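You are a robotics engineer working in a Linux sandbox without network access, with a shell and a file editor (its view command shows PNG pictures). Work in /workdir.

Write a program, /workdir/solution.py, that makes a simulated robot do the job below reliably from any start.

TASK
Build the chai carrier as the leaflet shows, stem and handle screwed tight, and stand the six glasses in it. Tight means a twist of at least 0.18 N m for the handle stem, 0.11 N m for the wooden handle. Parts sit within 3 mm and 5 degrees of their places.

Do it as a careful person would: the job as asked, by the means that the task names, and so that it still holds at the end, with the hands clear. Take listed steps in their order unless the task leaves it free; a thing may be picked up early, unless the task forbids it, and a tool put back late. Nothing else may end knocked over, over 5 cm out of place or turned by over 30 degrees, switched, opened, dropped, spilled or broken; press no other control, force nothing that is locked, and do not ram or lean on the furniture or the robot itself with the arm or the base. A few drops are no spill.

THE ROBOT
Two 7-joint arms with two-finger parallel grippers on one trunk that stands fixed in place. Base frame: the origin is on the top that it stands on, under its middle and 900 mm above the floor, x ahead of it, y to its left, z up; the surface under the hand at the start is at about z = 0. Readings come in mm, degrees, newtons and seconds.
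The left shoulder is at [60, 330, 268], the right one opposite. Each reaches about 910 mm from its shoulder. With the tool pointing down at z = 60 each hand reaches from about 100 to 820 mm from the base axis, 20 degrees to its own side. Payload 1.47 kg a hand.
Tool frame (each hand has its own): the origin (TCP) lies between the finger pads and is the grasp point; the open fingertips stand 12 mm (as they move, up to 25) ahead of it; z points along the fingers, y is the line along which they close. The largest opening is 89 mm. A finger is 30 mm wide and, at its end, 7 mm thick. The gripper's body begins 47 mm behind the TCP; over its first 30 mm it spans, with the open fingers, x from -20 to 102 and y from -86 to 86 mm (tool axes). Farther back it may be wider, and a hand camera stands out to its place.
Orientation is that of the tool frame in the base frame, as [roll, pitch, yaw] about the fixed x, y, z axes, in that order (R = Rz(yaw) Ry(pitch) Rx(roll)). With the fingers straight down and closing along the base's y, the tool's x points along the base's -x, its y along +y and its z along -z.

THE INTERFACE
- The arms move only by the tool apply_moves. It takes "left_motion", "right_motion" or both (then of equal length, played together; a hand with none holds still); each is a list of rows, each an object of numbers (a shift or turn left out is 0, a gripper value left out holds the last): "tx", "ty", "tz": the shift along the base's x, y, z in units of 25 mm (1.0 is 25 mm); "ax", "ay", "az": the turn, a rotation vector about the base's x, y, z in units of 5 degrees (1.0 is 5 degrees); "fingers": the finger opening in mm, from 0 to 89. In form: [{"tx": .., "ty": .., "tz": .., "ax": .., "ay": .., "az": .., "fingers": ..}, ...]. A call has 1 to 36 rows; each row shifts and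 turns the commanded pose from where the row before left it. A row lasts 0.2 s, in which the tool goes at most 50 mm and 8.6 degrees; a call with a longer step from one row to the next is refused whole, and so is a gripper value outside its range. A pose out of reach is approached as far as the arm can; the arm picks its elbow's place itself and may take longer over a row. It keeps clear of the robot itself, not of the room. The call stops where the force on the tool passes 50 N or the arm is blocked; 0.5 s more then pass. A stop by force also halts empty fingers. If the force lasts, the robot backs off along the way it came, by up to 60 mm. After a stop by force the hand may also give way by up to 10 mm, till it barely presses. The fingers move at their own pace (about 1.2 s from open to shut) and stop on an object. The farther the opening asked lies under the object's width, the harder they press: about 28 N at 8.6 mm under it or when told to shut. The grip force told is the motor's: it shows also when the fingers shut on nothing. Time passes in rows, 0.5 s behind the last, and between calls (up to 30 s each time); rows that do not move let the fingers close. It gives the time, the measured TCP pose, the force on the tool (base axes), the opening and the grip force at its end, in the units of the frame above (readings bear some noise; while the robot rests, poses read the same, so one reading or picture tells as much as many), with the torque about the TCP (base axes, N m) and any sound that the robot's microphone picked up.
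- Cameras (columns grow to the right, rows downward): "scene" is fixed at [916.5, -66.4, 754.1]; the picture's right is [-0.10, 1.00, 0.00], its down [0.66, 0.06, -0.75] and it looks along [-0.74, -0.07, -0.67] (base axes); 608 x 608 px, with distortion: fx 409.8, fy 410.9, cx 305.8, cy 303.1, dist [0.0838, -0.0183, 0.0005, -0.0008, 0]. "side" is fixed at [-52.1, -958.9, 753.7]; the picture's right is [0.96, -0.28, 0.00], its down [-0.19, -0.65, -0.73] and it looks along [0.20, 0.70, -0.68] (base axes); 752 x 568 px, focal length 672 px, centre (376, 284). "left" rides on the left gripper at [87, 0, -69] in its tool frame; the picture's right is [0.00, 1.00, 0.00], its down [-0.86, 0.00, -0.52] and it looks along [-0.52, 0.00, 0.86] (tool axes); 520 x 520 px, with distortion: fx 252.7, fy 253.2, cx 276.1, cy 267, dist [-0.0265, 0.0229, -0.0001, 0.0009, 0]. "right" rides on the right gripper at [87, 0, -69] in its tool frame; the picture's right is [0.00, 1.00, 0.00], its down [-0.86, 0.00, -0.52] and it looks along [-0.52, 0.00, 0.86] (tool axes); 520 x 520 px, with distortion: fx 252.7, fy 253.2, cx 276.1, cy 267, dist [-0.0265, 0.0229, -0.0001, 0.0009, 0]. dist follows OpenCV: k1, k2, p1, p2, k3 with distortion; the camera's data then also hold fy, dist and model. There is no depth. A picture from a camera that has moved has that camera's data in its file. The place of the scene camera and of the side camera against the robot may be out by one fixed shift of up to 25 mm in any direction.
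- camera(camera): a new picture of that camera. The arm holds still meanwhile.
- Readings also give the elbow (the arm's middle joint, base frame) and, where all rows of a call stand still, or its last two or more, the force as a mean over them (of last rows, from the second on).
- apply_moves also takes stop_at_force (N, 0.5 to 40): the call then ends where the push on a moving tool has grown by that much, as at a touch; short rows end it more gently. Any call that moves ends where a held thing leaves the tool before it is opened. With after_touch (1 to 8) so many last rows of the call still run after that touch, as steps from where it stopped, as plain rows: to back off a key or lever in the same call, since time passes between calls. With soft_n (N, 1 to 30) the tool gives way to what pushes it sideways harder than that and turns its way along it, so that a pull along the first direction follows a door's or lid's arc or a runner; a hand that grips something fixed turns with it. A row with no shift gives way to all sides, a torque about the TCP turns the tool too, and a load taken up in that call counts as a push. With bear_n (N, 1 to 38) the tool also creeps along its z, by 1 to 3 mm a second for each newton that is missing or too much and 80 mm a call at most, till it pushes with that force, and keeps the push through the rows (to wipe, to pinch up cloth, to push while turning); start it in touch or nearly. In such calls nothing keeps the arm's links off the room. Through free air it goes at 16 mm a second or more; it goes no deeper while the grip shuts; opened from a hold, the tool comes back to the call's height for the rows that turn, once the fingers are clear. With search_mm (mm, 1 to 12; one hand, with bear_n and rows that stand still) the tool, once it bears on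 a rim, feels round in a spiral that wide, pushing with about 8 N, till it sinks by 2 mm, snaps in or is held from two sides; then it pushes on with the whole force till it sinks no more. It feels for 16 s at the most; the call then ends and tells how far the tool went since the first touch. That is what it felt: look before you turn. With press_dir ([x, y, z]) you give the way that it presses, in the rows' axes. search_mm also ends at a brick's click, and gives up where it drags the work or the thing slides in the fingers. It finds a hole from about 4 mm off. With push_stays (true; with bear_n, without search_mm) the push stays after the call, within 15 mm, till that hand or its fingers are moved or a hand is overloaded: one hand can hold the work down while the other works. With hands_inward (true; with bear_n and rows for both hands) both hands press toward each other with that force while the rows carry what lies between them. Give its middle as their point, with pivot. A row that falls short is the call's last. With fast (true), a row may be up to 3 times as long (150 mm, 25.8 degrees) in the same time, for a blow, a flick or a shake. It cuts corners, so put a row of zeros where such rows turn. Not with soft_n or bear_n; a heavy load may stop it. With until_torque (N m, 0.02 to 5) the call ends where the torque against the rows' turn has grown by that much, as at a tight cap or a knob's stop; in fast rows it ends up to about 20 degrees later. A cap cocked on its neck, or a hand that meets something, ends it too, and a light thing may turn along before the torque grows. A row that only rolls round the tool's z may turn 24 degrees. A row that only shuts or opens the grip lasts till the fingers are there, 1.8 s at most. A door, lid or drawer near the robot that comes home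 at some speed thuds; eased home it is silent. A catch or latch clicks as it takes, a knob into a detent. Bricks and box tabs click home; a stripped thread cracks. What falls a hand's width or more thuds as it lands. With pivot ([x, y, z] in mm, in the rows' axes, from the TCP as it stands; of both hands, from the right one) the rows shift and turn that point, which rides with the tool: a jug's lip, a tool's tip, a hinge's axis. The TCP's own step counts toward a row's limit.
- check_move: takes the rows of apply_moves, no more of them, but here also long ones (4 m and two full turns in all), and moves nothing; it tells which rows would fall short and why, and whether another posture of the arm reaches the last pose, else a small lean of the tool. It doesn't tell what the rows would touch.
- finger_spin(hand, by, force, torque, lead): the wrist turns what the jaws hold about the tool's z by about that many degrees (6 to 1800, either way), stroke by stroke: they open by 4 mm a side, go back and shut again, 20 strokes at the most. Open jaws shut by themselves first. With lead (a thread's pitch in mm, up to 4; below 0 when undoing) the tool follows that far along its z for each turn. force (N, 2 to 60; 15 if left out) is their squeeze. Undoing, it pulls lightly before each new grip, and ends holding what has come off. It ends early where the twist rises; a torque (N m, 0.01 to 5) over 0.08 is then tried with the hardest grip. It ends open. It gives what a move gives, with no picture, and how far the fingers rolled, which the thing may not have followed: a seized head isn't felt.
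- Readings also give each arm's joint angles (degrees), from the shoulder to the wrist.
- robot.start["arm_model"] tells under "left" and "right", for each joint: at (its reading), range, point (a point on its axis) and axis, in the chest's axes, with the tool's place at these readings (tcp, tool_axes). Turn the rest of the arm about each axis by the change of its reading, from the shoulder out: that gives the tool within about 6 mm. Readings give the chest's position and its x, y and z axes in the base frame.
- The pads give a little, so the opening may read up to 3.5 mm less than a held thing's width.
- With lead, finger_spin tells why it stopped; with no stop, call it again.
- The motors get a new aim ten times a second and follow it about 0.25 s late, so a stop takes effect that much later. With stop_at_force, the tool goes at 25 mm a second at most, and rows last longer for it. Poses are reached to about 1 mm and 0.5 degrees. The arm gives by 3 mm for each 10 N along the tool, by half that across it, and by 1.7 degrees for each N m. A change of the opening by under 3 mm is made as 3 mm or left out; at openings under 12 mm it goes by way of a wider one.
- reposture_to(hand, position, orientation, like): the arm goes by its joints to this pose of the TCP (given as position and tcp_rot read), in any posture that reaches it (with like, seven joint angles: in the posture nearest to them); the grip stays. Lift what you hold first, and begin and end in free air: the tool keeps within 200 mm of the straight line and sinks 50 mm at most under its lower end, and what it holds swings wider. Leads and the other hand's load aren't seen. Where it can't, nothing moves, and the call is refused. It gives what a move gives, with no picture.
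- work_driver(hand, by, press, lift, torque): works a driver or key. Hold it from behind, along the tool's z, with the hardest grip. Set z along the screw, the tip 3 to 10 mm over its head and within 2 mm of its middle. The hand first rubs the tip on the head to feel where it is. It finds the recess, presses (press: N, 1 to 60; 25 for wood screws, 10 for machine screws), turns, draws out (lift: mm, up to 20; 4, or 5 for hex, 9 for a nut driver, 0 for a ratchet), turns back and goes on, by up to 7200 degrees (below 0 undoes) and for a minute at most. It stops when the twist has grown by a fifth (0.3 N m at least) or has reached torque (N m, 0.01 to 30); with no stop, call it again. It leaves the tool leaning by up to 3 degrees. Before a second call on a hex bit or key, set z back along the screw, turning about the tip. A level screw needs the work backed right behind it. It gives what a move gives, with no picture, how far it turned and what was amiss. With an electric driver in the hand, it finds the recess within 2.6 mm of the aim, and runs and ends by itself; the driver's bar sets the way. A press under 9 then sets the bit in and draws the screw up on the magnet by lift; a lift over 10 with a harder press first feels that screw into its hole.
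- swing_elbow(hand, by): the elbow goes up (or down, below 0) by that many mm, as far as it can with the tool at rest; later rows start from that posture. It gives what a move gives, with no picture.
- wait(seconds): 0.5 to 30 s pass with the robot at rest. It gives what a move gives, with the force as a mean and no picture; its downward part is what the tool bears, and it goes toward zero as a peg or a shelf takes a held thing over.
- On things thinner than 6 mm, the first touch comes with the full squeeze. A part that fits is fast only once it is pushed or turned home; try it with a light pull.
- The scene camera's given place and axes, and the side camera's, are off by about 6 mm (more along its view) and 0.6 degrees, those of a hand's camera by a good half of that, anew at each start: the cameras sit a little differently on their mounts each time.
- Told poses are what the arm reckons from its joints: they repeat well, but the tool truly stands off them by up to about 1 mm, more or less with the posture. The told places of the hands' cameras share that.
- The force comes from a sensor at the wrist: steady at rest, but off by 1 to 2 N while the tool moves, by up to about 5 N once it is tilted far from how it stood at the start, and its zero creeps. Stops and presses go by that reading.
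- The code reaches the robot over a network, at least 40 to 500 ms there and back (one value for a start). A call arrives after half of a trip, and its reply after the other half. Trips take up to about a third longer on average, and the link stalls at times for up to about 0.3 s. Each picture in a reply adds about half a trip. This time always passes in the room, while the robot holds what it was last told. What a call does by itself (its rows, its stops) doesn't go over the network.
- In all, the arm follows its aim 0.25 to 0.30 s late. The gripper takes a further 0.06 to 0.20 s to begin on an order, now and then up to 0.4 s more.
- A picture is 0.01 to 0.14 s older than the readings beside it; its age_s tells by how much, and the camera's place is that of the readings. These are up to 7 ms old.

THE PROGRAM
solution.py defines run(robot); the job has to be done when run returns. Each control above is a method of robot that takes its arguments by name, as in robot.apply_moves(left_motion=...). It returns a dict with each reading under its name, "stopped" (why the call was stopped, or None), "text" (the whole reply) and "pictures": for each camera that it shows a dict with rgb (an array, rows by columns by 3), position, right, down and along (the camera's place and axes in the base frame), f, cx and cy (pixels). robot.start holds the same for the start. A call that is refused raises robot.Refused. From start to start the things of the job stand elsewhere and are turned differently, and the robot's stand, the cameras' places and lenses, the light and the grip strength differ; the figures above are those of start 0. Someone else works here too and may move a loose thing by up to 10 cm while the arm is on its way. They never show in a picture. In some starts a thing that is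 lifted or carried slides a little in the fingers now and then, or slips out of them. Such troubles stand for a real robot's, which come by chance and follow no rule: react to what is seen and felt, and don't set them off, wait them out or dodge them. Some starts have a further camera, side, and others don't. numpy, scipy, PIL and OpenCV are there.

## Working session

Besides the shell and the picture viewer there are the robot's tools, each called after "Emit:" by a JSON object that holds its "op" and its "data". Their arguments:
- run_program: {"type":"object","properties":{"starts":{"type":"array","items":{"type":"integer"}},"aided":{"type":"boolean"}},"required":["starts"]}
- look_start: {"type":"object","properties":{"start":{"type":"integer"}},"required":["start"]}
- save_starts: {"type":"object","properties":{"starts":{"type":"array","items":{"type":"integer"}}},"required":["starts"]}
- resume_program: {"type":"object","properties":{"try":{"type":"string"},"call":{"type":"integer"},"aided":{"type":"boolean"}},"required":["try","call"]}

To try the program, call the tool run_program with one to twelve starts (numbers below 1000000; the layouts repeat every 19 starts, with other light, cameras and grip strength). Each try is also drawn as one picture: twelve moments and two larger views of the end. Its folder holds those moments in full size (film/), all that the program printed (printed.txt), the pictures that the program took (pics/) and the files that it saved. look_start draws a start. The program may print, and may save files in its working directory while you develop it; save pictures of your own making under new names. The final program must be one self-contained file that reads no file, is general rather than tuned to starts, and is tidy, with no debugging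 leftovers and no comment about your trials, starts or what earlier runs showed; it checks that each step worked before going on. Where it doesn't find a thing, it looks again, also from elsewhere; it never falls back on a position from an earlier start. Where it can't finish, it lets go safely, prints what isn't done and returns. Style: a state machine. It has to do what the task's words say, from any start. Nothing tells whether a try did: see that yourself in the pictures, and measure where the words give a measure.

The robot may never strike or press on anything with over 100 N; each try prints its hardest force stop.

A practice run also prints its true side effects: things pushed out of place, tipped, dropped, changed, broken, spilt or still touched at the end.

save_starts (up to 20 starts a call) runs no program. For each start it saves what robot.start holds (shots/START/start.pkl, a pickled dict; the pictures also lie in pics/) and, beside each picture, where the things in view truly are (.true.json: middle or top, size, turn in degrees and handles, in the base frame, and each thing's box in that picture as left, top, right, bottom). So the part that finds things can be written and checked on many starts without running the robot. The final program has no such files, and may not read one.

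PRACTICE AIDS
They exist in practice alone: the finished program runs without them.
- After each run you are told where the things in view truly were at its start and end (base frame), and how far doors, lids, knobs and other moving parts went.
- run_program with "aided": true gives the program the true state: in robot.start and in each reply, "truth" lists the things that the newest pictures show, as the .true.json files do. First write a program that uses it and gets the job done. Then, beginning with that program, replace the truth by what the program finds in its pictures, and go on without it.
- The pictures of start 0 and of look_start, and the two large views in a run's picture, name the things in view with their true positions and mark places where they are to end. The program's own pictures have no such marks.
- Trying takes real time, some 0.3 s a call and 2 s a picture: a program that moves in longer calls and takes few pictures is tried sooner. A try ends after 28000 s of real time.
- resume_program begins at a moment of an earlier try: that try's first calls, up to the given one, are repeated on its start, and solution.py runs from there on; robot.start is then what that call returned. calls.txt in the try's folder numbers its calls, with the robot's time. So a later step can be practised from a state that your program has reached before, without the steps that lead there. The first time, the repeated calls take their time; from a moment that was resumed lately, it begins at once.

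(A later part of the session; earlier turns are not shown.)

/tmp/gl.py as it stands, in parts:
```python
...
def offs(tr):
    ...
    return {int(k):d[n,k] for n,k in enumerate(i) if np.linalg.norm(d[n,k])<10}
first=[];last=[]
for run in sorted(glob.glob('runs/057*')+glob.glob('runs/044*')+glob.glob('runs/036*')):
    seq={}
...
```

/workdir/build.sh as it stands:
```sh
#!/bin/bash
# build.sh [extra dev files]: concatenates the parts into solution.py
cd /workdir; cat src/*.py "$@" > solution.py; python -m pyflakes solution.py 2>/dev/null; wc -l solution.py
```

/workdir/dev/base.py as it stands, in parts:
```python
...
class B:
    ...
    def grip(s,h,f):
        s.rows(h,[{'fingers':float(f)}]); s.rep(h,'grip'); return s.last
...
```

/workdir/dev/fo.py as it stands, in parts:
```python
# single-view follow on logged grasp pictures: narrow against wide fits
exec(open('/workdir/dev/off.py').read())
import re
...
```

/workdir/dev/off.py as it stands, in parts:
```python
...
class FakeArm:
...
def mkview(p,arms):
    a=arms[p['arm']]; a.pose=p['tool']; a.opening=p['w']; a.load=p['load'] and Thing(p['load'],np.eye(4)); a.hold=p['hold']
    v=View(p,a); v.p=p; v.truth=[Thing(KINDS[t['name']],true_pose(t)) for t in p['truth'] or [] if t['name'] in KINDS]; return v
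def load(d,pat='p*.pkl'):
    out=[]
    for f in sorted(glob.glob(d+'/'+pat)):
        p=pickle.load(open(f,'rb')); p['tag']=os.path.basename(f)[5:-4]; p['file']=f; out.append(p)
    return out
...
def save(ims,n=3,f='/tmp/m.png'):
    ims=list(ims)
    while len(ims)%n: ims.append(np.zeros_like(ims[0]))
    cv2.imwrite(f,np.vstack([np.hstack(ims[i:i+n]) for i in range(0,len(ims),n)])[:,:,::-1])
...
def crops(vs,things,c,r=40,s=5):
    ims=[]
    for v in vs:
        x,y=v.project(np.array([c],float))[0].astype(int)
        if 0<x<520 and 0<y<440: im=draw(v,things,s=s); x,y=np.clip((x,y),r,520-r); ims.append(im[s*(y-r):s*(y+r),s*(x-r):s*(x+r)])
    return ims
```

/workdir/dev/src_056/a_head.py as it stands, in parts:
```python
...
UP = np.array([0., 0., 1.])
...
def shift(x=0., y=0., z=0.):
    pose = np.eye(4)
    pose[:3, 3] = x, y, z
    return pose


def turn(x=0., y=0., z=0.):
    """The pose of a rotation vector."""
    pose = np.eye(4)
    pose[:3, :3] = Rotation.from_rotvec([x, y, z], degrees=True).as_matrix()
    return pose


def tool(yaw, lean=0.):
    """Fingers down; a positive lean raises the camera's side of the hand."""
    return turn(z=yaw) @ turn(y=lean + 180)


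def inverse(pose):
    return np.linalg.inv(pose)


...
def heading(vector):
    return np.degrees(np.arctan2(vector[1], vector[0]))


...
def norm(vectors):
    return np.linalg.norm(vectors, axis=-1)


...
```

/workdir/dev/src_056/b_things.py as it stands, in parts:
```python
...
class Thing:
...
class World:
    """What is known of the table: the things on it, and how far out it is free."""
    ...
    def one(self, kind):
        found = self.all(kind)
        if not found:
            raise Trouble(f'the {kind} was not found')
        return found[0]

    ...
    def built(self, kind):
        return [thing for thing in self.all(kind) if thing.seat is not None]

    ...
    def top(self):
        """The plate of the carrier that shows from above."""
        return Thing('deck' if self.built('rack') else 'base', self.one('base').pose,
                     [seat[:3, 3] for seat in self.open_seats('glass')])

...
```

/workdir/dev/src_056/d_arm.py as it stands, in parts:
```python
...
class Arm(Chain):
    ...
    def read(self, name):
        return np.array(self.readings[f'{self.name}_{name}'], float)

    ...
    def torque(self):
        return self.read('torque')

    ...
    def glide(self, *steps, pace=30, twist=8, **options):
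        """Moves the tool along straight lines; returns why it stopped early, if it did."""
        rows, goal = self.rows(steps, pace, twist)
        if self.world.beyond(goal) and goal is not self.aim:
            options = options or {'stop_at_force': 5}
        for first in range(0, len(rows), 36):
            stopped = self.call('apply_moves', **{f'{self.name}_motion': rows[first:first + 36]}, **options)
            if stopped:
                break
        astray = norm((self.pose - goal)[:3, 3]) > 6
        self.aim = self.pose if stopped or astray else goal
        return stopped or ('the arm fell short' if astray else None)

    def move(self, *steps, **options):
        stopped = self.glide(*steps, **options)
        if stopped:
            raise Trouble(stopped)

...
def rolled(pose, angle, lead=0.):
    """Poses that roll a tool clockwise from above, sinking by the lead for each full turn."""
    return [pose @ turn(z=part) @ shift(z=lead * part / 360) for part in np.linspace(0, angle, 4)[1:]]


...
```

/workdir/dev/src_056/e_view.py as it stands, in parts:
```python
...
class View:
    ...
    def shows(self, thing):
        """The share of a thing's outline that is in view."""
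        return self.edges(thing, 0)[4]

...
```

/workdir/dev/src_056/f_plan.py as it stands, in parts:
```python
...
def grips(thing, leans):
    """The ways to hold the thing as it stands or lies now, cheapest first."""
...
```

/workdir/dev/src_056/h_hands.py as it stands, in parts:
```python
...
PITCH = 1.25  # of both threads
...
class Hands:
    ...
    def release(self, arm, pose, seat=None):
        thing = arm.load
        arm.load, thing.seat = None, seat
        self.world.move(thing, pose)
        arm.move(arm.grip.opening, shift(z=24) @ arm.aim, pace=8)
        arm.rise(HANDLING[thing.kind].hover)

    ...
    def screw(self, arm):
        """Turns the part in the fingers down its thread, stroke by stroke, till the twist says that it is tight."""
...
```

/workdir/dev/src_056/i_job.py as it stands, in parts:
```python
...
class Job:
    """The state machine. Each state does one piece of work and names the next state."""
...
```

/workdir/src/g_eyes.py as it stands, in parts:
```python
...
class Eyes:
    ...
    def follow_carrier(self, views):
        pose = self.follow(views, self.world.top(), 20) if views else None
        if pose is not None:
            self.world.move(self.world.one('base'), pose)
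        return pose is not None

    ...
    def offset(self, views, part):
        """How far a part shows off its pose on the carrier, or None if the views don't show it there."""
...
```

```bash
cd /workdir && export OMP_NUM_THREADS=1 && cat > /tmp/gl4.py <<'EOF'
exec(open('dev/off.py').read())
src=open('/tmp/gl.py').read(); exec(src[:src.index('first=[]')])
# true offsets, averaged over all pictures after the glass was left, against what was seen when it was accepted
import re
out=[]
for run in sorted(glob.glob('runs/057*')+glob.glob('runs/044*')+glob.glob('runs/036*')):
    seq={}
    for f in sorted(glob.glob(run+'/p*.pkl')):
        p=pickle.load(open(f,'rb'))
        if not p.get('truth'): continue
        n=sum(k=='glass' and s is not None for k,_,s in p['world']); h=any(k=='handle' and s is not None for k,_,s in p['world'])
        for k,d in offs(p['truth']).items(): seq.setdefault(k,[]).append((n,h,'confirm' in f,os.path.basename(f)[1:4],d))
    for k,s in seq.items():
        n0=s[0][0]; c=[i for i,x in enumerate(s) if x[0]==n0 and x[2]]
        if not c: continue
        s=s[c[-1]:]; a=s[0][4]; pre=[x[4] for x in s if not x[1]][-1]; e=s[-1][4]
        out.append([*a,*pre,*e])
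        if norm(e)>2.2: print(run[5:],k,n0,' '.join('%s%s'%(x[3],x[4]) for i,x in enumerate(s) if i==0 or norm(x[4]-s[i-1][4])>.3)[:150])
o=np.array(out); b=np.arange(0,4.1,.5)
for name,v in (('accepted',o[:,:2]),('before handle',o[:,2:4]),('end',o[:,4:]),('drift1',o[:,2:4]-o[:,:2]),('drift2',o[:,4:]-o[:,2:4])): print(name,np.histogram(norm(v),b)[0],'rms %.2f'%np.sqrt((v**2).sum(1).mean()))
EOF
time python /tmp/gl4.py
```

```text
036_start193 4 6 053[2.9 0.5]
036_start202 3 3 043[0.5 2. ] 056[1.1 2.7]
036_start202 5 4 046[1.6 1.5] 056[2.1 1.3]
036_start208 2 3 050[-1.8 -0.8] 072[-2.3 -0.9]
036_start213 0 1 037[-1.7 -1.1] 059[-1.7 -1.6]
036_start213 1 2 040[-0.2 -2. ] 059[-0.2 -2.5]
036_start220 2 5 064[-1.9  1.7] 071[-2.2  2.4]
036_start225 5 4 045[-1.5  0.2] 055[-2.1  0.7]
044_start251 1 2 042[ 0.5 -2. ] 066[ 1.5 -2. ] 067[ 1.1 -2. ]
044_start255 3 3 046[-0.8  1.6] 049[-0.8  2.6]
044_start255 5 5 052[-0.8  2.4]
044_start258 5 4 051[ 2.  -0.6] 061[ 2.4 -0.1]
044_start259 5 4 048[1.8 0. ] 058[2.4 0.5]
057_start281 5 3 065[1.3 1.5] 094[1.9 1.6]
057_start281 3 4 068[0.3 3.1] 094[-0.1  2.9]
057_start286 3 4 055[-1.1  1. ] 085[-2.1  1.2]
accepted [26 47 55 47 14  2  1  0] rms 1.33
before handle [26 47 54 47 14  3  1  0] rms 1.35
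end [22 45 69 31 20  4  1  0] rms 1.38
drift1 [190   0   2   0   0   0   0   0] rms 0.11
drift2 [ 76 104  12   0   0   0   0   0] rms 0.63
real	0m12.479s
user	0m5.537s
sys	0m1.610s
```

```bash
cd /workdir && export OMP_NUM_THREADS=1 && cat > /tmp/gl5.py <<'EOF'
exec(open('dev/off.py').read())
ims=[]
for f in ['057_start281/p068','036_start193/p053','036_start220/p064']:
    p=pickle.load(open(glob.glob('runs/'+f+'*.pkl')[0],'rb'))
    arms={n:FakeArm(n) for n in('right','left')}; arms['right'].trunk=[]; arms[p['arm']].mount=p['mount']
    w=World()
    for k,pose,seat in p['world']:
        t=Thing(k,pose); t.seat=seat; t.tight=True; w.things.append(t)
    v=mkview(p,arms); e=Eyes(None,w,list(arms.values()))
    g=min(w.built('glass'),key=lambda g:norm((g.place-p['tool'][:3,3])[:2]))
    ok=e.follow_carrier([v]); o=e.offset([v],g)
    t=lambda k,c:min((x for x in v.truth if x.kind==k),key=lambda x:norm(x.place-c))
    B=w.one('base')
    print(f,ok,'shows %.2f'%v.shows(w.top()),'seen',o,'true-est glass',t('glass',g.place).place-g.place-o,'base',t('base',B.place).place-B.place,'rack',t('rack',B.place).place-B.place, 'yaw',heading(B.pose[:,0]),heading(t('base',B.place).pose[:,0]),'lean',np.degrees(np.arccos(-p['tool'][2,2])).round())
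    print('  pillars',[ (t('pillar',q.place).place-q.place)[:2] for q in w.built('pillar')])
    ims+=crops([v],[Thing('brim',shift(*o)@g.pose),w.top()],g.place+70*UP,r=90,s=3)
save(ims)
EOF
python /tmp/gl5.py
```

```text
057_start281/p068 True shows 0.68 seen [1.2 0.6 0. ] true-est glass [1.4 1.  0.5] base [-0.1  1.3 -0. ] rack [-0.1  1.3 56. ] yaw 96.82336272868294 -83.0 lean 0.0
  pillars [array([-0.5,  0.6]), array([-0.5,  1.5]), array([0.4, 1. ]), array([0.4, 1.9])]
036_start193/p053 True shows 0.81 seen [ 0.6 -0.6  0. ] true-est glass [-0.4 -0.   0.5] base [-0.4  2.2 -0. ] rack [-0.4  1.2 56. ] yaw 90.26337088919061 -89.99999999999999 lean 0.0
  pillars [array([-0.9,  1.9]), array([0.2, 2.5]), array([0.1, 2.5]), array([0.2, 1.9])]
036_start220/p064 True shows 0.85 seen [0.7 0.8 0. ] true-est glass [2.5 0.  1.5] base [ 0.6 -1.1 -0. ] rack [ 0.6 -1.1 56. ] yaw 91.19408946362263 -89.00000000000001 lean 0.0
  pillars [array([ 0.2, -1.7]), array([ 2.1, -1.6]), array([ 2.1, -1.6]), array([ 1.1, -0.7])]
```

View /tmp/m.png

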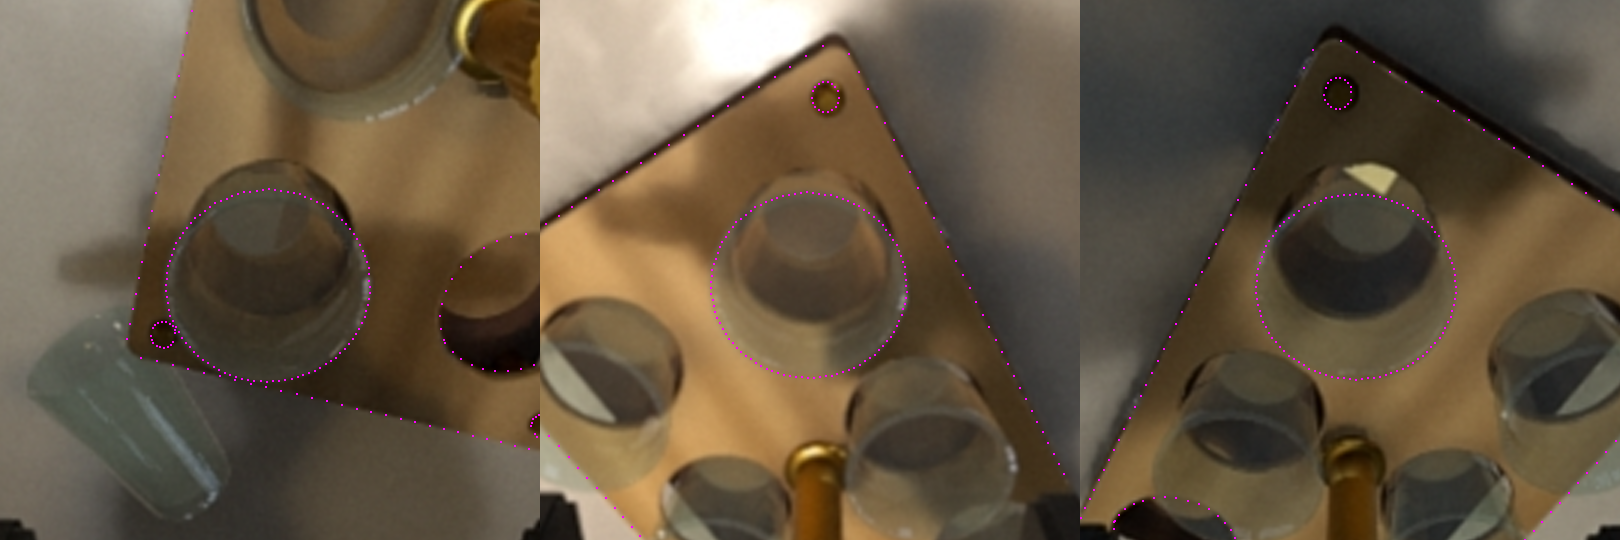

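```bash
cd /workdir && cat > dev/x_thread.py <<'EOF'
import pickle
def run(robot):
    st=pickle.load(open('/workdir/shots/0/start.pkl','rb')) if 'arm_model' not in robot.start else {}
    for k in('arm_model','chest position'):
        if k not in robot.start: robot.start[k]=st[k]
    j=Job(robot); w=j.world; arm=j.arms[0]; w.edge=454
    base=Thing('base',shift(292,-251)@turn(z=-161)); h=Thing('handle',shift(z=145)); w.things=[base,h]
    arm.load=h; arm.grip=grips(h,(0,))[0]; arm.hold=inverse(arm.grip.pose); h.pose=arm.pose@arm.hold; h.seat=inverse(base.pose)@h.pose
    show=lambda t: print(t,arm.pose[:3,3].round(1),round(heading(arm.pose[:,0]),1),arm.force,arm.torque,arm.opening)
    show('met')
    if SETTLE:
        arm.move(arm.grip.opening); show('open'); arm.move(arm.grip.width-10); show('shut')
    j.hands.screw(arm); show('tight'); print('turned',h.turned)
    j.hands.release(arm,h.pose,h.seat)
SETTLE=True
EOF
./build.sh dev/x_thread.py
```

```text
1830 solution.py
```

Emit:
{"op": "resume_program", "data": {"try": "058_start427", "call": 462}}

```text
start 427: the program ran to its end; ended at 1078 s after 31 calls; force stops 0; side effects: none; picture: runs/059_start427/film.png
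truly, at the start (base frame, mm): carrier base middle [258.0, -252.0, 39.0], turned 179.0 degrees; glass rack middle [221.0, -543.0, 23.0], turned -100.0 degrees; brass pillar middle [429.0, -380.0, 36.0], turned 90.0 degrees; brass pillar middle [429.0, -420.0, 36.0], turned 90.0 degrees; brass pillar middle [429.0, -460.0, 36.0], turned 90.0 degrees; brass pillar middle [429.0, -500.0, 36.0], turned 90.0 degrees; chai glass middle [132.0, 160.0, 43.0], turned 144.0 degrees; chai glass middle [306.0, -88.0, 43.0], turned -178.0 degrees; chai glass middle [389.0, 22.0, 43.0], turned 69.0 degrees; chai glass middle [254.0, 70.0, 43.0], turned 167.0 degrees; chai glass middle [406.0, 233.0, 43.0], turned 172.0 degrees; chai glass middle [108.0, -1.0, 43.0], turned 133.0 degrees; handle stem middle [213.0, -114.0, 13.0], turned -14.0 degrees; wooden handle middle [429.0, -552.0, 32.0], turned 0.0 degrees; leaflet middle [578.0, -67.0, 133.0], turned -94.0 degrees; spray bottle trigger middle [767.0, -94.0, 225.0], turned to -0.0 degrees (shut 0.0, open 20.0)
truly, at the end (base frame, mm): carrier base middle [292.0, -251.0, 39.0], turned -161.0 degrees; glass rack middle [291.0, -250.0, 59.0], turned 19.0 degrees; brass pillar middle [380.0, -144.0, 36.0], turned 150.0 degrees; brass pillar middle [426.0, -280.0, 36.0], turned 11.0 degrees; brass pillar middle [203.0, -357.0, 36.0], turned -158.0 degrees; brass pillar middle [157.0, -221.0, 36.0], turned -61.0 degrees; chai glass middle [232.0, -318.0, 59.0], turned -178.0 degrees; chai glass middle [277.0, -209.0, 59.0], turned 148.0 degrees; chai glass middle [306.0, -292.0, 59.0], turned 64.0 degrees; chai glass middle [379.0, -266.0, 59.0], turned 135.0 degrees; chai glass middle [204.0, -234.0, 59.0], turned 67.0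 degrees; chai glass middle [350.0, -184.0, 59.0], turned -157.0 degrees; handle stem middle [292.0, -251.0, 107.0], turned 5.0 degrees; wooden handle middle [292.0, -251.0, 156.0], turned -178.0 degrees; parts board middle [429.0, -469.0, 12.0], turned -90.0 degrees; leaflet middle [578.0, -67.0, 133.0], turned -94.0 degrees
truly, parts that move: spray bottle trigger turns from 0 (shut) to 20 (open) degrees: -0 at the start, -0 to -0 on the way, -0 at the end
met [ 291.3 -250.8  176.4] 9.9 [-1.1 -0.3  3.2] [-0.07 -0.06 -0.01] 24.0
open [ 291.  -251.1  174.8] 9.9 [-0.2 -0.1  0.3] [ 0.   -0.02  0.  ] 44.0
shut [ 291.1 -251.1  174.9] 9.9 [-0.5 -0.1  0.5] [-0.03 -0.04 -0.01] 24.0
tight [ 291.5 -251.   169.1] 4.8 [-0.4  0.2  0.7] [-0.07 -0.09  0.15] 24.0
turned 1446.7
```

```bash
cd /workdir && cat > dev/x_thread.py <<'EOF'
import pickle
def run(robot):
    st=pickle.load(open('/workdir/shots/0/start.pkl','rb')) if 'arm_model' not in robot.start else {}
    for k in('arm_model','chest position'):
        if k not in robot.start: robot.start[k]=st[k]
    j=Job(robot); w=j.world; arm=j.arms[0]; w.edge=454
    base=Thing('base',shift(292,-251)@turn(z=-161)); h=Thing('handle',shift(z=145)); w.things=[base,h]
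    arm.load=h; arm.grip=grips(h,(0,))[0]; arm.hold=inverse(arm.grip.pose); h.pose=arm.pose@arm.hold; h.seat=inverse(base.pose)@h.pose
    def show(t):
        tr=robot.camera(camera='scene').get('truth') or []
        print(t,arm.pose[:3,3].round(1),round(heading(arm.pose[:,0]),1),arm.force,arm.torque,arm.opening,[(x['name'][-4:],x['centre'][2],x['yaw'],x['tilt']) for x in tr if 'handle' in x['name'] or 'base' in x['name']])
    g=arm.glide
    def glide(*a,**k):
        r=g(*a,**k)
        if 'until_torque' in k or k.get('twist')==1: show('roll')
        return r
    arm.glide=glide
    show('met')
    j.hands.screw(arm); print('turned',h.turned)
    j.hands.release(arm,h.pose,h.seat); show('end')
EOF
./build.sh dev/x_thread.py
```

```text
1835 solution.py
```

Emit:
{"op": "resume_program", "data": {"try": "058_start427", "call": 462, "aided": true}}

```text
start 427: the program ran to its end; ended at 1081 s after 40 calls; force stops 0; side effects: none; picture: runs/060_start427/film.png
truly, at the start (base frame, mm): carrier base middle [258.0, -252.0, 39.0], turned 179.0 degrees; glass rack middle [221.0, -543.0, 23.0], turned -100.0 degrees; brass pillar middle [429.0, -380.0, 36.0], turned 90.0 degrees; brass pillar middle [429.0, -420.0, 36.0], turned 90.0 degrees; brass pillar middle [429.0, -460.0, 36.0], turned 90.0 degrees; brass pillar middle [429.0, -500.0, 36.0], turned 90.0 degrees; chai glass middle [132.0, 160.0, 43.0], turned 144.0 degrees; chai glass middle [306.0, -88.0, 43.0], turned -178.0 degrees; chai glass middle [389.0, 22.0, 43.0], turned 69.0 degrees; chai glass middle [254.0, 70.0, 43.0], turned 167.0 degrees; chai glass middle [406.0, 233.0, 43.0], turned 172.0 degrees; chai glass middle [108.0, -1.0, 43.0], turned 133.0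 degrees; handle stem middle [213.0, -114.0, 13.0], turned -14.0 degrees; wooden handle middle [429.0, -552.0, 32.0], turned 0.0 degrees; leaflet middle [578.0, -67.0, 133.0], turned -94.0 degrees; spray bottle trigger middle [767.0, -94.0, 225.0], turned to -0.0 degrees (shut 0.0, open 20.0)
truly, at the end (base frame, mm): carrier base middle [292.0, -251.0, 39.0], turned -161.0 degrees; glass rack middle [291.0, -250.0, 59.0], turned 19.0 degrees; brass pillar middle [379.0, -144.0, 36.0], turned 150.0 degrees; brass pillar middle [426.0, -280.0, 36.0], turned 11.0 degrees; brass pillar middle [203.0, -357.0, 36.0], turned -158.0 degrees; brass pillar middle [157.0, -221.0, 36.0], turned -61.0 degrees; chai glass middle [232.0, -318.0, 59.0], turned -178.0 degrees; chai glass middle [277.0, -209.0, 59.0], turned 148.0 degrees; chai glass middle [306.0, -292.0, 59.0], turned 64.0 degrees; chai glass middle [379.0, -266.0, 59.0], turned 135.0 degrees; chai glass middle [204.0, -234.0, 59.0], turned 67.0 degrees; chai glass middle [350.0, -184.0, 59.0], turned -157.0 degrees; handle stem middle [292.0, -251.0, 107.0], turned 5.0 degrees; wooden handle middle [292.0, -251.0, 156.0], turned -174.0 degrees; parts board middle [429.0, -469.0, 12.0], turned -90.0 degrees; leaflet middle [578.0, -67.0, 133.0], turned -94.0 degrees
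truly, parts that move: spray bottle trigger turns from 0 (shut) to 20 (open) degrees: -0 at the start, -0 to -0 on the way, -0 at the end
met [ 291.3 -250.8  176.4] 9.9 [-1.1 -0.3  3.2] [-0.07 -0.06 -0.01] 24.0 [('base', 39.0, -161.0, 0), ('stem', 107.0, 5.0, 0), ('ndle', 161.0, -170.0, 0)]
roll [ 292.5 -250.7  175.8] -140.2 [ 2.7 -0.6  4.1] [-0.08 -0.17  0.01] 24.0 [('base', 39.0, -161.0, 0), ('stem', 107.0, 5.0, 0), ('ndle', 161.0, 40.0, 0)]
roll [ 292.2 -250.8  173.6] -140.4 [ 2.7 -0.7  1.7] [-0.07 -0.22  0.02] 24.0 [('base', 39.0, -161.0, 0), ('stem', 107.0, 5.0, 0), ('ndle', 160.0, -140.0, 0)]
roll [ 292.4 -250.6  172.5] -140.5 [3.9 0.4 0.5] [ 0.07 -0.09  0.02] 24.0 [('base', 39.0, -161.0, 0), ('stem', 107.0, 5.0, 0), ('ndle', 159.0, 40.0, 0)]
roll [ 291.8 -250.7  171.4] -140.3 [ 3.4 -3.2  0.2] [-0.05 -0.09  0.02] 24.0 [('base', 39.0, -161.0, 0), ('stem', 107.0, 5.0, 0), ('ndle', 159.0, -140.0, 0)]
roll [ 292.2 -250.3  170.5] -140.6 [3.7 0.9 0.5] [ 0.06 -0.12  0.02] 24.0 [('base', 39.0, -161.0, 0), ('stem', 107.0, 5.0, 0), ('ndle', 158.0, 39.0, 0)]
roll [ 291.7 -250.7  169.3] -140.5 [4.4 0.2 0.5] [-0.02 -0.16  0.02] 24.0 [('base', 39.0, -161.0, 0), ('stem', 107.0, 5.0, 0), ('ndle', 158.0, -141.0, 0)]
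roll [ 291.7 -250.8  168.9] -140.4 [5.4 1.5 0.3] [-0.03 -0.15  0.01] 24.0 [('base', 39.0, -161.0, 0), ('stem', 107.0, 5.0, 0), ('ndle', 157.0, 38.0, 0)]
roll [ 291.6 -250.6  169.1] -125.3 [-0.1 -0.2  0.6] [-0.03 -0.09 -0.02] 24.0 [('base', 39.0, -161.0, 0), ('stem', 107.0, 5.0, 0), ('ndle', 156.0, -127.0, 0)]
roll [ 290.7 -251.   169.2] 11.5 [-0.2 -0.1  0.7] [-0.04 -0.08 -0.03] 24.0 [('base', 39.0, -161.0, 0), ('stem', 107.0, 5.0, 0), ('ndle', 156.0, -171.0, 0)]
roll [ 290.7 -251.   169.2] 8.9 [-0.5  0.5  0.3] [-0.08 -0.07  0.15] 24.0 [('base', 39.0, -161.0, 0), ('stem', 107.0, 5.0, 0), ('ndle', 156.0, -174.0, 0)]
turned 1443.3999999999999
end [ 290.4 -251.1  229.5] 8.8 [-0.5  0.4  0.4] [-0.06 -0.07 -0.01] 44.0 [('base', 39.0, -161.0, 0), ('stem', 107.0, 5.0, 0), ('ndle', 156.0, -174.0, 0)]
```

```bash
cd /workdir && diff -r src dev/src_056 && echo "src unchanged" && ls runs | tail -3 && cat > dev/x_thread.py <<'EOF'
import pickle
def run(robot):
    st=pickle.load(open('/workdir/shots/0/start.pkl','rb')) if 'arm_model' not in robot.start else {}
    for k in('arm_model','chest position'):
        if k not in robot.start: robot.start[k]=st[k]
    j=Job(robot); w=j.world; arm=j.arms[0]; w.edge=454
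    base=Thing('base',shift(292,-251)@turn(z=-161)); h=Thing('handle',shift(z=145)); w.things=[base,h]
    arm.load=h; arm.grip=grips(h,(0,))[0]; arm.hold=inverse(arm.grip.pose)
    show=lambda t: print(t,arm.pose[:3,3].round(1),round(heading(arm.pose[:,0]),1),arm.force,arm.torque,arm.opening)
    show('entered'); xy=arm.pose[:2,3]
    def undo():
        for n in range(9):
            c=shift(*xy,arm.aim[2,3])@tool(heading(-arm.aim[:,0]))
            if n:
                top=shift(z=32)@c; back=rolled(top,180)
                arm.move(arm.grip.opening,c,top,*back,shift(z=-32)@back[-1],twist=23); arm.move(arm.grip.width-10)
            arm.glide(*rolled(arm.aim,-150 if not n else -180,PITCH),twist=20)
        show('undone'); arm.move(shift(z=179.3-arm.aim[2,3])@arm.aim,pace=1); show('lifted')
    def trial(name,meet):
        pose=shift(*xy,140)@turn(z=heading(arm.pose[:,0])+90)
        meet(pose); show(name)
        h.pose=arm.pose@arm.hold; h.seat=inverse(base.pose)@h.pose; h.turned=0.; h.tight=False
        j.hands.screw(arm); print('   turned %.0f'%h.turned, arm.torque[2])
        c=shift(*xy,arm.aim[2,3])@tool(heading(-arm.aim[:,0])); top=shift(z=32)@c
        back=rolled(top,180*np.round(((heading(top[:,0])+160+180)%360-180)/180)) 
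        arm.move(arm.grip.opening,c,top,*back,shift(z=-32)@back[-1],twist=23); arm.move(arm.grip.width-10); show('  regrip')
    def plain(pose):
        arm.glide(shift(z=-9)@arm.aim,pace=1,stop_at_force=4); arm.move(shift(z=-1.5)@arm.aim)
    def wiggle(pose):
        for _ in range(2):
            arm.glide(shift(*xy,171)@tool(heading(-arm.aim[:,0])),pace=1,stop_at_force=4)
            p=shift(z=-1.5)@arm.aim; arm.move(p,p@turn(z=4),p)
    trial('plain',plain); undo(); trial('wiggle',wiggle); undo(); trial('plain',plain); undo(); trial('wiggle',wiggle)
    j.hands.release(arm,h.pose,h.seat)
EOF
./build.sh dev/x_thread.py
```

```text
src unchanged
058_start435
059_start427
060_start427
1849 solution.py
```

Emit:
{"op": "resume_program", "data": {"try": "058_start427", "call": 458}}

```text
start 427: the program crashed; ended at 1078 s after 32 calls; force stops 0; side effects: none; picture: runs/061_start427/film.png
truly, at the start (base frame, mm): carrier base middle [258.0, -252.0, 39.0], turned 179.0 degrees; glass rack middle [221.0, -543.0, 23.0], turned -100.0 degrees; brass pillar middle [429.0, -380.0, 36.0], turned 90.0 degrees; brass pillar middle [429.0, -420.0, 36.0], turned 90.0 degrees; brass pillar middle [429.0, -460.0, 36.0], turned 90.0 degrees; brass pillar middle [429.0, -500.0, 36.0], turned 90.0 degrees; chai glass middle [132.0, 160.0, 43.0], turned 144.0 degrees; chai glass middle [306.0, -88.0, 43.0], turned -178.0 degrees; chai glass middle [389.0, 22.0, 43.0], turned 69.0 degrees; chai glass middle [254.0, 70.0, 43.0], turned 167.0 degrees; chai glass middle [406.0, 233.0, 43.0], turned 172.0 degrees; chai glass middle [108.0, -1.0, 43.0], turned 133.0 degrees; handle stem middle [213.0, -114.0, 13.0], turned -14.0 degrees; wooden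 handle middle [429.0, -552.0, 32.0], turned 0.0 degrees; leaflet middle [578.0, -67.0, 133.0], turned -94.0 degrees; spray bottle trigger middle [767.0, -94.0, 225.0], turned to -0.0 degrees (shut 0.0, open 20.0)
truly, at the end (base frame, mm): carrier base middle [292.0, -251.0, 39.0], turned -161.0 degrees; glass rack middle [291.0, -250.0, 59.0], turned 19.0 degrees; brass pillar middle [379.0, -144.0, 36.0], turned 151.0 degrees; brass pillar middle [426.0, -280.0, 36.0], turned 11.0 degrees; brass pillar middle [203.0, -357.0, 36.0], turned -158.0 degrees; brass pillar middle [157.0, -221.0, 36.0], turned -61.0 degrees; chai glass middle [232.0, -318.0, 59.0], turned -178.0 degrees; chai glass middle [277.0, -209.0, 59.0], turned 148.0 degrees; chai glass middle [306.0, -292.0, 59.0], turned 64.0 degrees; chai glass middle [379.0, -266.0, 59.0], turned 135.0 degrees; chai glass middle [204.0, -234.0, 59.0], turned 67.0 degrees; chai glass middle [350.0, -184.0, 59.0], turned -157.0 degrees; handle stem middle [292.0, -251.0, 107.0], turned 5.0 degrees; wooden handle middle [292.0, -251.0, 157.0], turned -33.0 degrees; parts board middle [429.0, -469.0, 12.0], turned -90.0 degrees; leaflet middle [578.0, -67.0, 133.0], turned -94.0 degrees
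truly, parts that move: spray bottle trigger turns from 0 (shut) to 20 (open) degrees: -0 at the start, -0 to -0 on the way, -0 at the end
entered [ 291.6 -251.   180.3] 10.2 [ 0.6 -0.6  0.5] [-0.09 -0.04 -0.01] 24.0
plain [ 291.2 -251.   176.5] 10.2 [0.2 0.1 1.7] [-0.07 -0.02  0.  ] 24.0
   turned 1453 0.15
  regrip [ 291.2 -250.9  170.5] 179.0 [-0.7  1.4  0.5] [-0.02 -0.08 -0.01] 24.0
Traceback (most recent call last):
  File "solution.py", line 1848, in run
    trial('plain',plain); undo(); trial('wiggle',wiggle); undo(); trial('plain',plain); undo(); trial('wiggle',wiggle)
                          ~~~~^^
  File "solution.py", line 1831, in undo
    arm.move(arm.grip.opening,c,top,*back,shift(z=-32)@back[-1],twist=23); arm.move(arm.grip.width-10)
    ~~~~~~~~^^^^^^^^^^^^^^^^^^^^^^^^^^^^^^^^^^^^^^^^^^^^^^^^^^^^^^^^^^^^^
  File "solution.py", line 608, in move
    raise Trouble(stopped)
<run_path>.Trouble: the arm fell short
```

```bash
cd /workdir && cat > dev/x_thread.py <<'EOF'
import pickle
def run(robot):
    st=pickle.load(open('/workdir/shots/0/start.pkl','rb')) if 'arm_model' not in robot.start else {}
    for k in('arm_model','chest position'):
        if k not in robot.start: robot.start[k]=st[k]
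    j=Job(robot); w=j.world; arm=j.arms[0]; w.edge=454
    show=lambda t: print(t,arm.pose[:3,3].round(1),round(heading(arm.pose[:,0]),1),arm.force,arm.torque)
    show('entered'); print(arm.posture, arm.read('tcp_rot'))
    arm.glide(shift(z=-9)@arm.aim,pace=1,stop_at_force=4); touch=arm.aim
    for a in (0,3,6,10,15,20,30,45,30,15,6,0,-6):
        p=shift(z=-1.5)@arm.aim if a==0 and arm.aim is touch else shift(z=touch[2,3]-1.5-arm.aim[2,3])@arm.aim
        q=shift(z=-1.5)@touch@turn(z=a)
        arm.move(p,q); down=arm.push
        arm.move(shift(z=3)@q,pace=1.5); print(a,'down',down,'pull',arm.force,arm.pose[2,3].round(1),arm.torque)
EOF
./build.sh dev/x_thread.py
```

```text
1829 solution.py
```

Emit:
{"op": "resume_program", "data": {"try": "058_start427", "call": 458}}

```text
start 427: the program ran to its end; ended at 1015 s after 27 calls; force stops 0; side effects: cc grip is still touched; picture: runs/062_start427/film.png
truly, at the start (base frame, mm): carrier base middle [258.0, -252.0, 39.0], turned 179.0 degrees; glass rack middle [221.0, -543.0, 23.0], turned -100.0 degrees; brass pillar middle [429.0, -380.0, 36.0], turned 90.0 degrees; brass pillar middle [429.0, -420.0, 36.0], turned 90.0 degrees; brass pillar middle [429.0, -460.0, 36.0], turned 90.0 degrees; brass pillar middle [429.0, -500.0, 36.0], turned 90.0 degrees; chai glass middle [132.0, 160.0, 43.0], turned 144.0 degrees; chai glass middle [306.0, -88.0, 43.0], turned -178.0 degrees; chai glass middle [389.0, 22.0, 43.0], turned 69.0 degrees; chai glass middle [254.0, 70.0, 43.0], turned 167.0 degrees; chai glass middle [406.0, 233.0, 43.0], turned 172.0 degrees; chai glass middle [108.0, -1.0, 43.0], turned 133.0 degrees; handle stem middle [213.0, -114.0, 13.0], turned -14.0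 degrees; wooden handle middle [429.0, -552.0, 32.0], turned 0.0 degrees; leaflet middle [578.0, -67.0, 133.0], turned -94.0 degrees; spray bottle trigger middle [767.0, -94.0, 225.0], turned to -0.0 degrees (shut 0.0, open 20.0)
truly, at the end (base frame, mm): carrier base middle [292.0, -251.0, 39.0], turned -161.0 degrees; glass rack middle [292.0, -250.0, 59.0], turned 19.0 degrees; brass pillar middle [380.0, -144.0, 36.0], turned 151.0 degrees; brass pillar middle [427.0, -280.0, 36.0], turned 11.0 degrees; brass pillar middle [204.0, -357.0, 36.0], turned -158.0 degrees; brass pillar middle [157.0, -221.0, 36.0], turned -61.0 degrees; chai glass middle [233.0, -318.0, 59.0], turned -178.0 degrees; chai glass middle [278.0, -209.0, 59.0], turned 148.0 degrees; chai glass middle [306.0, -292.0, 59.0], turned 64.0 degrees; chai glass middle [380.0, -266.0, 59.0], turned 135.0 degrees; chai glass middle [205.0, -234.0, 59.0], turned 67.0 degrees; chai glass middle [351.0, -185.0, 59.0], turned -157.0 degrees; handle stem middle [292.0, -251.0, 107.0], turned 5.0 degrees; wooden handle middle [292.0, -251.0, 164.0], turned -164.0 degrees; parts board middle [429.0, -469.0, 12.0], turned -90.0 degrees; plate rest middle [221.0, -543.0, 10.0], turned -100.0 degrees
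truly, parts that move: spray bottle trigger turns from 0 (shut) to 20 (open) degrees: -0 at the start, -0 to -0 on the way, -0 at the end
entered [ 291.6 -251.   180.3] 10.2 [ 0.6 -0.6  0.5] [-0.09 -0.04 -0.01]
[ 18.5 -45.9   0.3 162.3   0.3  63.3   8.4] [-179.9   -0.2   10.2]
0 down 1.6 pull [-0.2  0.3  0.1] 178.3 [-0.05 -0.02 -0.01]
3 down 0.9 pull [-0.4  0.1  0. ] 179.0 [-0.02 -0.04 -0.01]
6 down 0.6 pull [-0.4  0.1  0.1] 179.5 [-0.04 -0.05 -0.01]
10 down 0.6 pull [-0.4  0.   0.1] 179.5 [-0.02 -0.04  0.01]
15 down 0.8 pull [-0.3  0.1  0. ] 179.4 [-0.03 -0.03 -0.01]
20 down 0.8 pull [ 3.   1.6 -6.4] 176.2 [-0.02 -0.14 -0.02]
30 down 0.4 pull [ 2.9  1.5 -6.3] 176.1 [-0.02 -0.12 -0.01]
45 down -0.1 pull [ 2.9  1.9 -6.4] 176.1 [-0.05 -0.16 -0.03]
30 down 0.8 pull [ 3.   1.4 -6.4] 176.1 [-0.02 -0.14  0.02]
15 down 0.3 pull [-0.3  0.3 -0.2] 179.3 [-0.05 -0.03 -0.01]
6 down 1.1 pull [-0.5  0.1 -0.2] 178.9 [-0.03 -0.06 -0.02]
0 down 0.8 pull [-0.4  0.1  0.1] 179.2 [-0.02 -0.05 -0.01]
-6 down 0.6 pull [-0.4  0.4  0. ] 179.1 [-0.07 -0.05  0.  ]
```

```bash
cd /workdir && cat > dev/x_thread.py <<'EOF'
import pickle
def run(robot):
    st=pickle.load(open('/workdir/shots/0/start.pkl','rb')) if 'arm_model' not in robot.start else {}
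    for k in('arm_model','chest position'):
        if k not in robot.start: robot.start[k]=st[k]
    j=Job(robot); w=j.world; arm=j.arms[0]; w.edge=454
    up=arm.aim; now=0
    arm.glide(shift(z=-9)@arm.aim,pace=1,stop_at_force=4); touch=shift(z=-2)@arm.aim; arm.move(up)
    for a0 in (-20,-45,-90,30,60,120,0):
        arm.move(*rolled(up@turn(z=now),a0-now),twist=15); out=[]
        for a in (0,4,8,12,20,30):
            q=touch@turn(z=a0+a)
            arm.move(shift(z=touch[2,3]-arm.aim[2,3])@arm.aim,q,pace=2); down=arm.push
            arm.move(shift(z=3)@q,pace=1.5); out.append((a,float(down),float(arm.push)))
            if arm.push<-2.5: break
        print(a0,out)
        arm.move(q,touch@turn(z=a0-6),pace=2); arm.move(up@turn(z=a0-6),pace=1.5); now=a0-6; print('   off',arm.push,arm.pose[2,3])
        if arm.push<-2.5: break
EOF
./build.sh dev/x_thread.py
```

```text
1833 solution.py
```

Emit:
{"op": "resume_program", "data": {"try": "058_start427", "call": 458}}

```text
start 427: the program ran to its end; ended at 1141 s after 99 calls; force stops 0; side effects: cc grip is still touched; picture: runs/063_start427/film.png
truly, at the start (base frame, mm): carrier base middle [258.0, -252.0, 39.0], turned 179.0 degrees; glass rack middle [221.0, -543.0, 23.0], turned -100.0 degrees; brass pillar middle [429.0, -380.0, 36.0], turned 90.0 degrees; brass pillar middle [429.0, -420.0, 36.0], turned 90.0 degrees; brass pillar middle [429.0, -460.0, 36.0], turned 90.0 degrees; brass pillar middle [429.0, -500.0, 36.0], turned 90.0 degrees; chai glass middle [132.0, 160.0, 43.0], turned 144.0 degrees; chai glass middle [306.0, -88.0, 43.0], turned -178.0 degrees; chai glass middle [389.0, 22.0, 43.0], turned 69.0 degrees; chai glass middle [254.0, 70.0,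 43.0], turned 167.0 degrees; chai glass middle [406.0, 233.0, 43.0], turned 172.0 degrees; chai glass middle [108.0, -1.0, 43.0], turned 133.0 degrees; handle stem middle [213.0, -114.0, 13.0], turned -14.0 degrees; wooden handle middle [429.0, -552.0, 32.0], turned 0.0 degrees; leaflet middle [578.0, -67.0, 133.0], turned -94.0 degrees; spray bottle trigger middle [767.0, -94.0, 225.0], turned to -0.0 degrees (shut 0.0, open 20.0)
truly, at the end (base frame, mm): carrier base middle [291.0, -251.0, 39.0], turned -161.0 degrees; glass rack middle [291.0, -250.0, 59.0], turned 19.0 degrees; brass pillar middle [379.0, -144.0, 36.0], turned 151.0 degrees; brass pillar middle [426.0, -280.0, 36.0], turned 11.0 degrees; brass pillar middle [203.0, -357.0, 36.0], turned -158.0 degrees; brass pillar middle [157.0, -221.0, 36.0], turned -61.0 degrees; chai glass middle [232.0, -318.0, 59.0], turned -178.0 degrees; chai glass middle [277.0, -209.0, 59.0], turned 148.0 degrees; chai glass middle [306.0, -292.0, 59.0], turned 64.0 degrees; chai glass middle [379.0, -265.0, 59.0], turned 135.0 degrees; chai glass middle [204.0, -234.0, 59.0], turned 67.0 degrees; chai glass middle [350.0, -184.0, 59.0], turned -157.0 degrees; handle stem middle [291.0, -251.0, 107.0], turned 76.0 degrees; wooden handle middle [292.0, -251.0, 165.0], turned -167.0 degrees; parts board middle [429.0, -469.0, 12.0], turned -90.0 degrees; plate rest middle [221.0, -543.0, 10.0], turned -100.0 degrees
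truly, parts that move: spray bottle trigger turns from 0 (shut) to 20 (open) degrees: -0 at the start, -0 to -0 on the way, -0 at the end
-20 [(0, 3.1, 0.0), (4, 2.8, 0.1), (8, 3.1, -0.1), (12, 3.0, 0.0), (20, 3.4, -3.8)]
   off -0.8 180.2
-45 [(0, 2.9, 0.1), (4, 2.9, -0.1), (8, 2.6, -0.2), (12, 2.7, 0.0), (20, 2.7, -4.3)]
   off 0.0 180.0
-90 [(0, 3.1, -0.2), (4, 2.7, -0.1), (8, 2.7, 0.0), (12, 2.7, 0.0), (20, 2.5, -0.3), (30, 2.8, -0.1)]
   off -0.2 180.1
30 [(0, 3.1, 0.4), (4, 3.0, -0.2), (8, 3.3, -0.1), (12, 3.3, 0.2), (20, 3.0, -3.8)]
   off 0.1 180.4
60 [(0, 3.2, -0.1), (4, 2.8, -0.2), (8, 2.6, -0.2), (12, 3.4, 0.1), (20, 2.9, 0.4), (30, 2.9, 0.1)]
   off 0.1 179.9
120 [(0, 3.2, 0.4), (4, 2.6, 0.3), (8, 3.2, 0.2), (12, 3.6, 0.0), (20, 3.5, -4.4)]
   off 0.1 180.1
0 [(0, 2.6, 0.2), (4, 3.2, 0.0), (8, 3.1, -0.1), (12, 3.0, 0.1), (20, 3.7, 0.1), (30, 3.2, 0.1)]
   off 0.2 180.3
```

```bash
cd /workdir && export OMP_NUM_THREADS=1 && cat > /tmp/st.py <<'EOF'
import pickle,glob,numpy as np,os
for run in sorted(glob.glob('runs/057*')+glob.glob('runs/044*')+glob.glob('runs/036*')):
    pre=[];post=[];hy=[]
    for f in sorted(glob.glob(run+'/p*.pkl')):
        p=pickle.load(open(f,'rb'))
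        if not p.get('truth'): continue
        T={t['name']:t for t in p['truth']}
        n=sum(k=='glass' and s is not None for k,_,s in p['world']); h=any(k=='handle' and s is not None for k,_,s in p['world'])
        if 'handle stem' in T and 'carrier base' in T and n:
            (post if h else pre).append((T['handle stem']['yaw']-T['carrier base']['yaw']+180)%360-180)
        if h and 'wooden handle' in T and 'carrier base' in T: hy.append((T['wooden handle']['yaw']-T['carrier base']['yaw']+90)%180-90)
    if pre and post: print(run[5:8],run[-3:],'stem %+.0f'%(post[-1]-pre[-1]),'handle %+.0f'%hy[-1] if hy else '',end=' | ')
EOF
python /tmp/st.py
```

```text
036 193 stem -1 handle +5 | 036 202 stem +0 handle +1 | 036 205 stem +0 handle +3 | 036 208 stem +0 handle +4 | 036 209 stem +0 handle -2 | 036 210 stem +0 handle -1 | 036 213 stem +0 handle +48 | 036 215 stem -1 handle -3 | 036 216 stem +0 handle +1 | 036 217 stem -1 handle -1 | 036 220 stem +0 handle -2 | 036 225 stem +0 handle +6 | 044 250 stem -1 handle -3 | 044 251 stem +2 handle +1 | 044 252 stem +0 handle +0 | 044 253 stem +0 handle +0 | 044 254 stem +0 handle -20 | 044 255 stem -1 handle +3 | 044 256 stem +0 handle +3 | 044 257 stem +0 handle -2 | 044 258 stem +0 handle -2 | 044 259 stem +0 handle -2 | 044 260 stem -1 handle +0 | 044 261 stem +0 handle +2 | 057 281 stem +0 handle -3 | 057 282 stem -1 handle +1 | 057 283 stem -1 handle -3 | 057 284 stem +0 handle -2 | 057 285 stem -1 handle -1 | 057 286 stem +0 handle -3 | 057 287 stem +0 handle +0 | 057 288 stem -1 handle +1 | 
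```

```bash
cd /workdir && for s in 429 432; do tail -n 68 runs/058_start$s/calls.txt | head -36 | awk '{printf "%s:%.1f:%s  ", $1,$2-p,substr($4,1,3); p=$2} END{print ""}'; done; grep -A3 "start_thread" runs/044_start251/log.txt | tail -4 | cut -c1-150; t=$(grep "screw_tight" runs/044_start251/log.txt | tail -1 | awk '{print $1}'); n=$(awk -v t=$t '$1==t{print NR}' runs/044_start251/moves.txt | tail -1); sed -n "$((n-4)),$((n+2))p" runs/044_start251/moves.txt | sed 's/apply_moves//; s/ q \[.*\]//' | cut -c1-130; python - <<'EOF'
import pickle,glob
o=[]
for f in sorted(glob.glob('/workdir/runs/044_start251/p*.pkl'))[38:]:
    p=pickle.load(open(f,'rb')); T={t['name']:t for t in p['truth']}
    if 'handle stem' in T and 'carrier base' in T: o.append((f.split('/')[-1][1:4],T['handle stem']['yaw'],T['carrier base']['yaw']))
print([x for i,x in enumerate(o) if not i or x[1:]!=o[i-1][1:]])
EOF
```

```text
393:711.2:che  394:0.3:cam  395:1.4:app  396:1.7:app  397:3.7:app  398:1.0:app  399:2.8:app  400:0.9:app  401:1.1:app  402:1.7:app  403:1.3:app  404:1.5:app  405:1.3:app  406:1.4:app  407:4.1:app  408:1.6:app  409:2.6:app  410:4.7:app  411:1.6:app  412:2.6:app  413:4.6:app  414:1.6:app  415:2.6:app  416:4.6:app  417:1.6:app  418:2.8:app  419:4.7:app  420:1.6:app  421:2.6:app  422:4.6:app  423:1.5:app  424:5.6:app  425:4.6:app  426:1.5:app  427:5.6:app  428:4.8:app  
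393:751.6:app  394:1.8:app  395:2.1:app  396:2.6:rep  397:0.3:che  398:0.3:cam  399:1.5:app  400:1.9:app  401:3.7:app  402:1.1:app  403:2.8:app  404:1.1:app  405:2.0:app  406:1.4:app  407:1.5:app  408:1.4:app  409:4.2:app  410:2.1:app  411:2.7:app  412:4.6:app  413:1.7:app  414:2.7:app  415:4.2:app  416:1.7:app  417:2.6:app  418:4.3:app  419:1.8:app  420:2.7:app  421:4.2:app  422:1.7:app  423:2.7:app  424:4.8:app  425:1.7:app  426:2.6:app  427:4.9:app  428:1.6:app  
 787.0 start_thread
 787.0 grasp handle[ 430. -452.   32.] plan(45,right,g0)
 795.4   picture 64 grasp
 795.4   follow handle[ 430. -452.   32.] moved [0.8 0.8] true-est [-2.3 -0.4  0. ] yaw 0.0 est 89.8 tilt 0 score 0.72 seen 1.00
 850.8  right 3 {} [202.3 -85.9 181.1] w 24.1 F [-0.5 -1.2  2.4] T [-0.08, -0.08, 0.0]  
 852.3  right 4 {'stop_at_force': 4} [202.3 -85.9 181.1] w 24.1 F [-0.3 -0.1  0. ] T [-0.02, -0.13, 0.01] stopped in row 3 (right 
 853.7  right 3 {} [202.4 -85.9 181.1] w 24.1 F [-0.9 -1.5  3. ] T [0.04, -0.08, -0.01]  
 856.0  right 4 {} [202.3 -86.  203.5] w 44.1 F [-0.5 -0.2 -0.1] T [0.04, -0.08, 0.01]  
 857.0  right 1 {} [202.3 -86.1 230.7] w 44.1 F [-0.3 -0.4 -0.3] T [0.07, -0.04, 0.01]  
 858.2  right 1 {} [202.3 -86.3 230.1] w 44.1 F [-0.5 -0.3 -0.4] T [0.05, -0.07, 0.01]  
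 859.4 reposture_to right 0 {} [202.6 -85.1 230. ] w 44.1 F [-0.5 -0.3 -0.4] T [0.05, -0.06, 0.01]  
[('038', -170.0, 89.0), ('067', -168.0, 89.0)]
```

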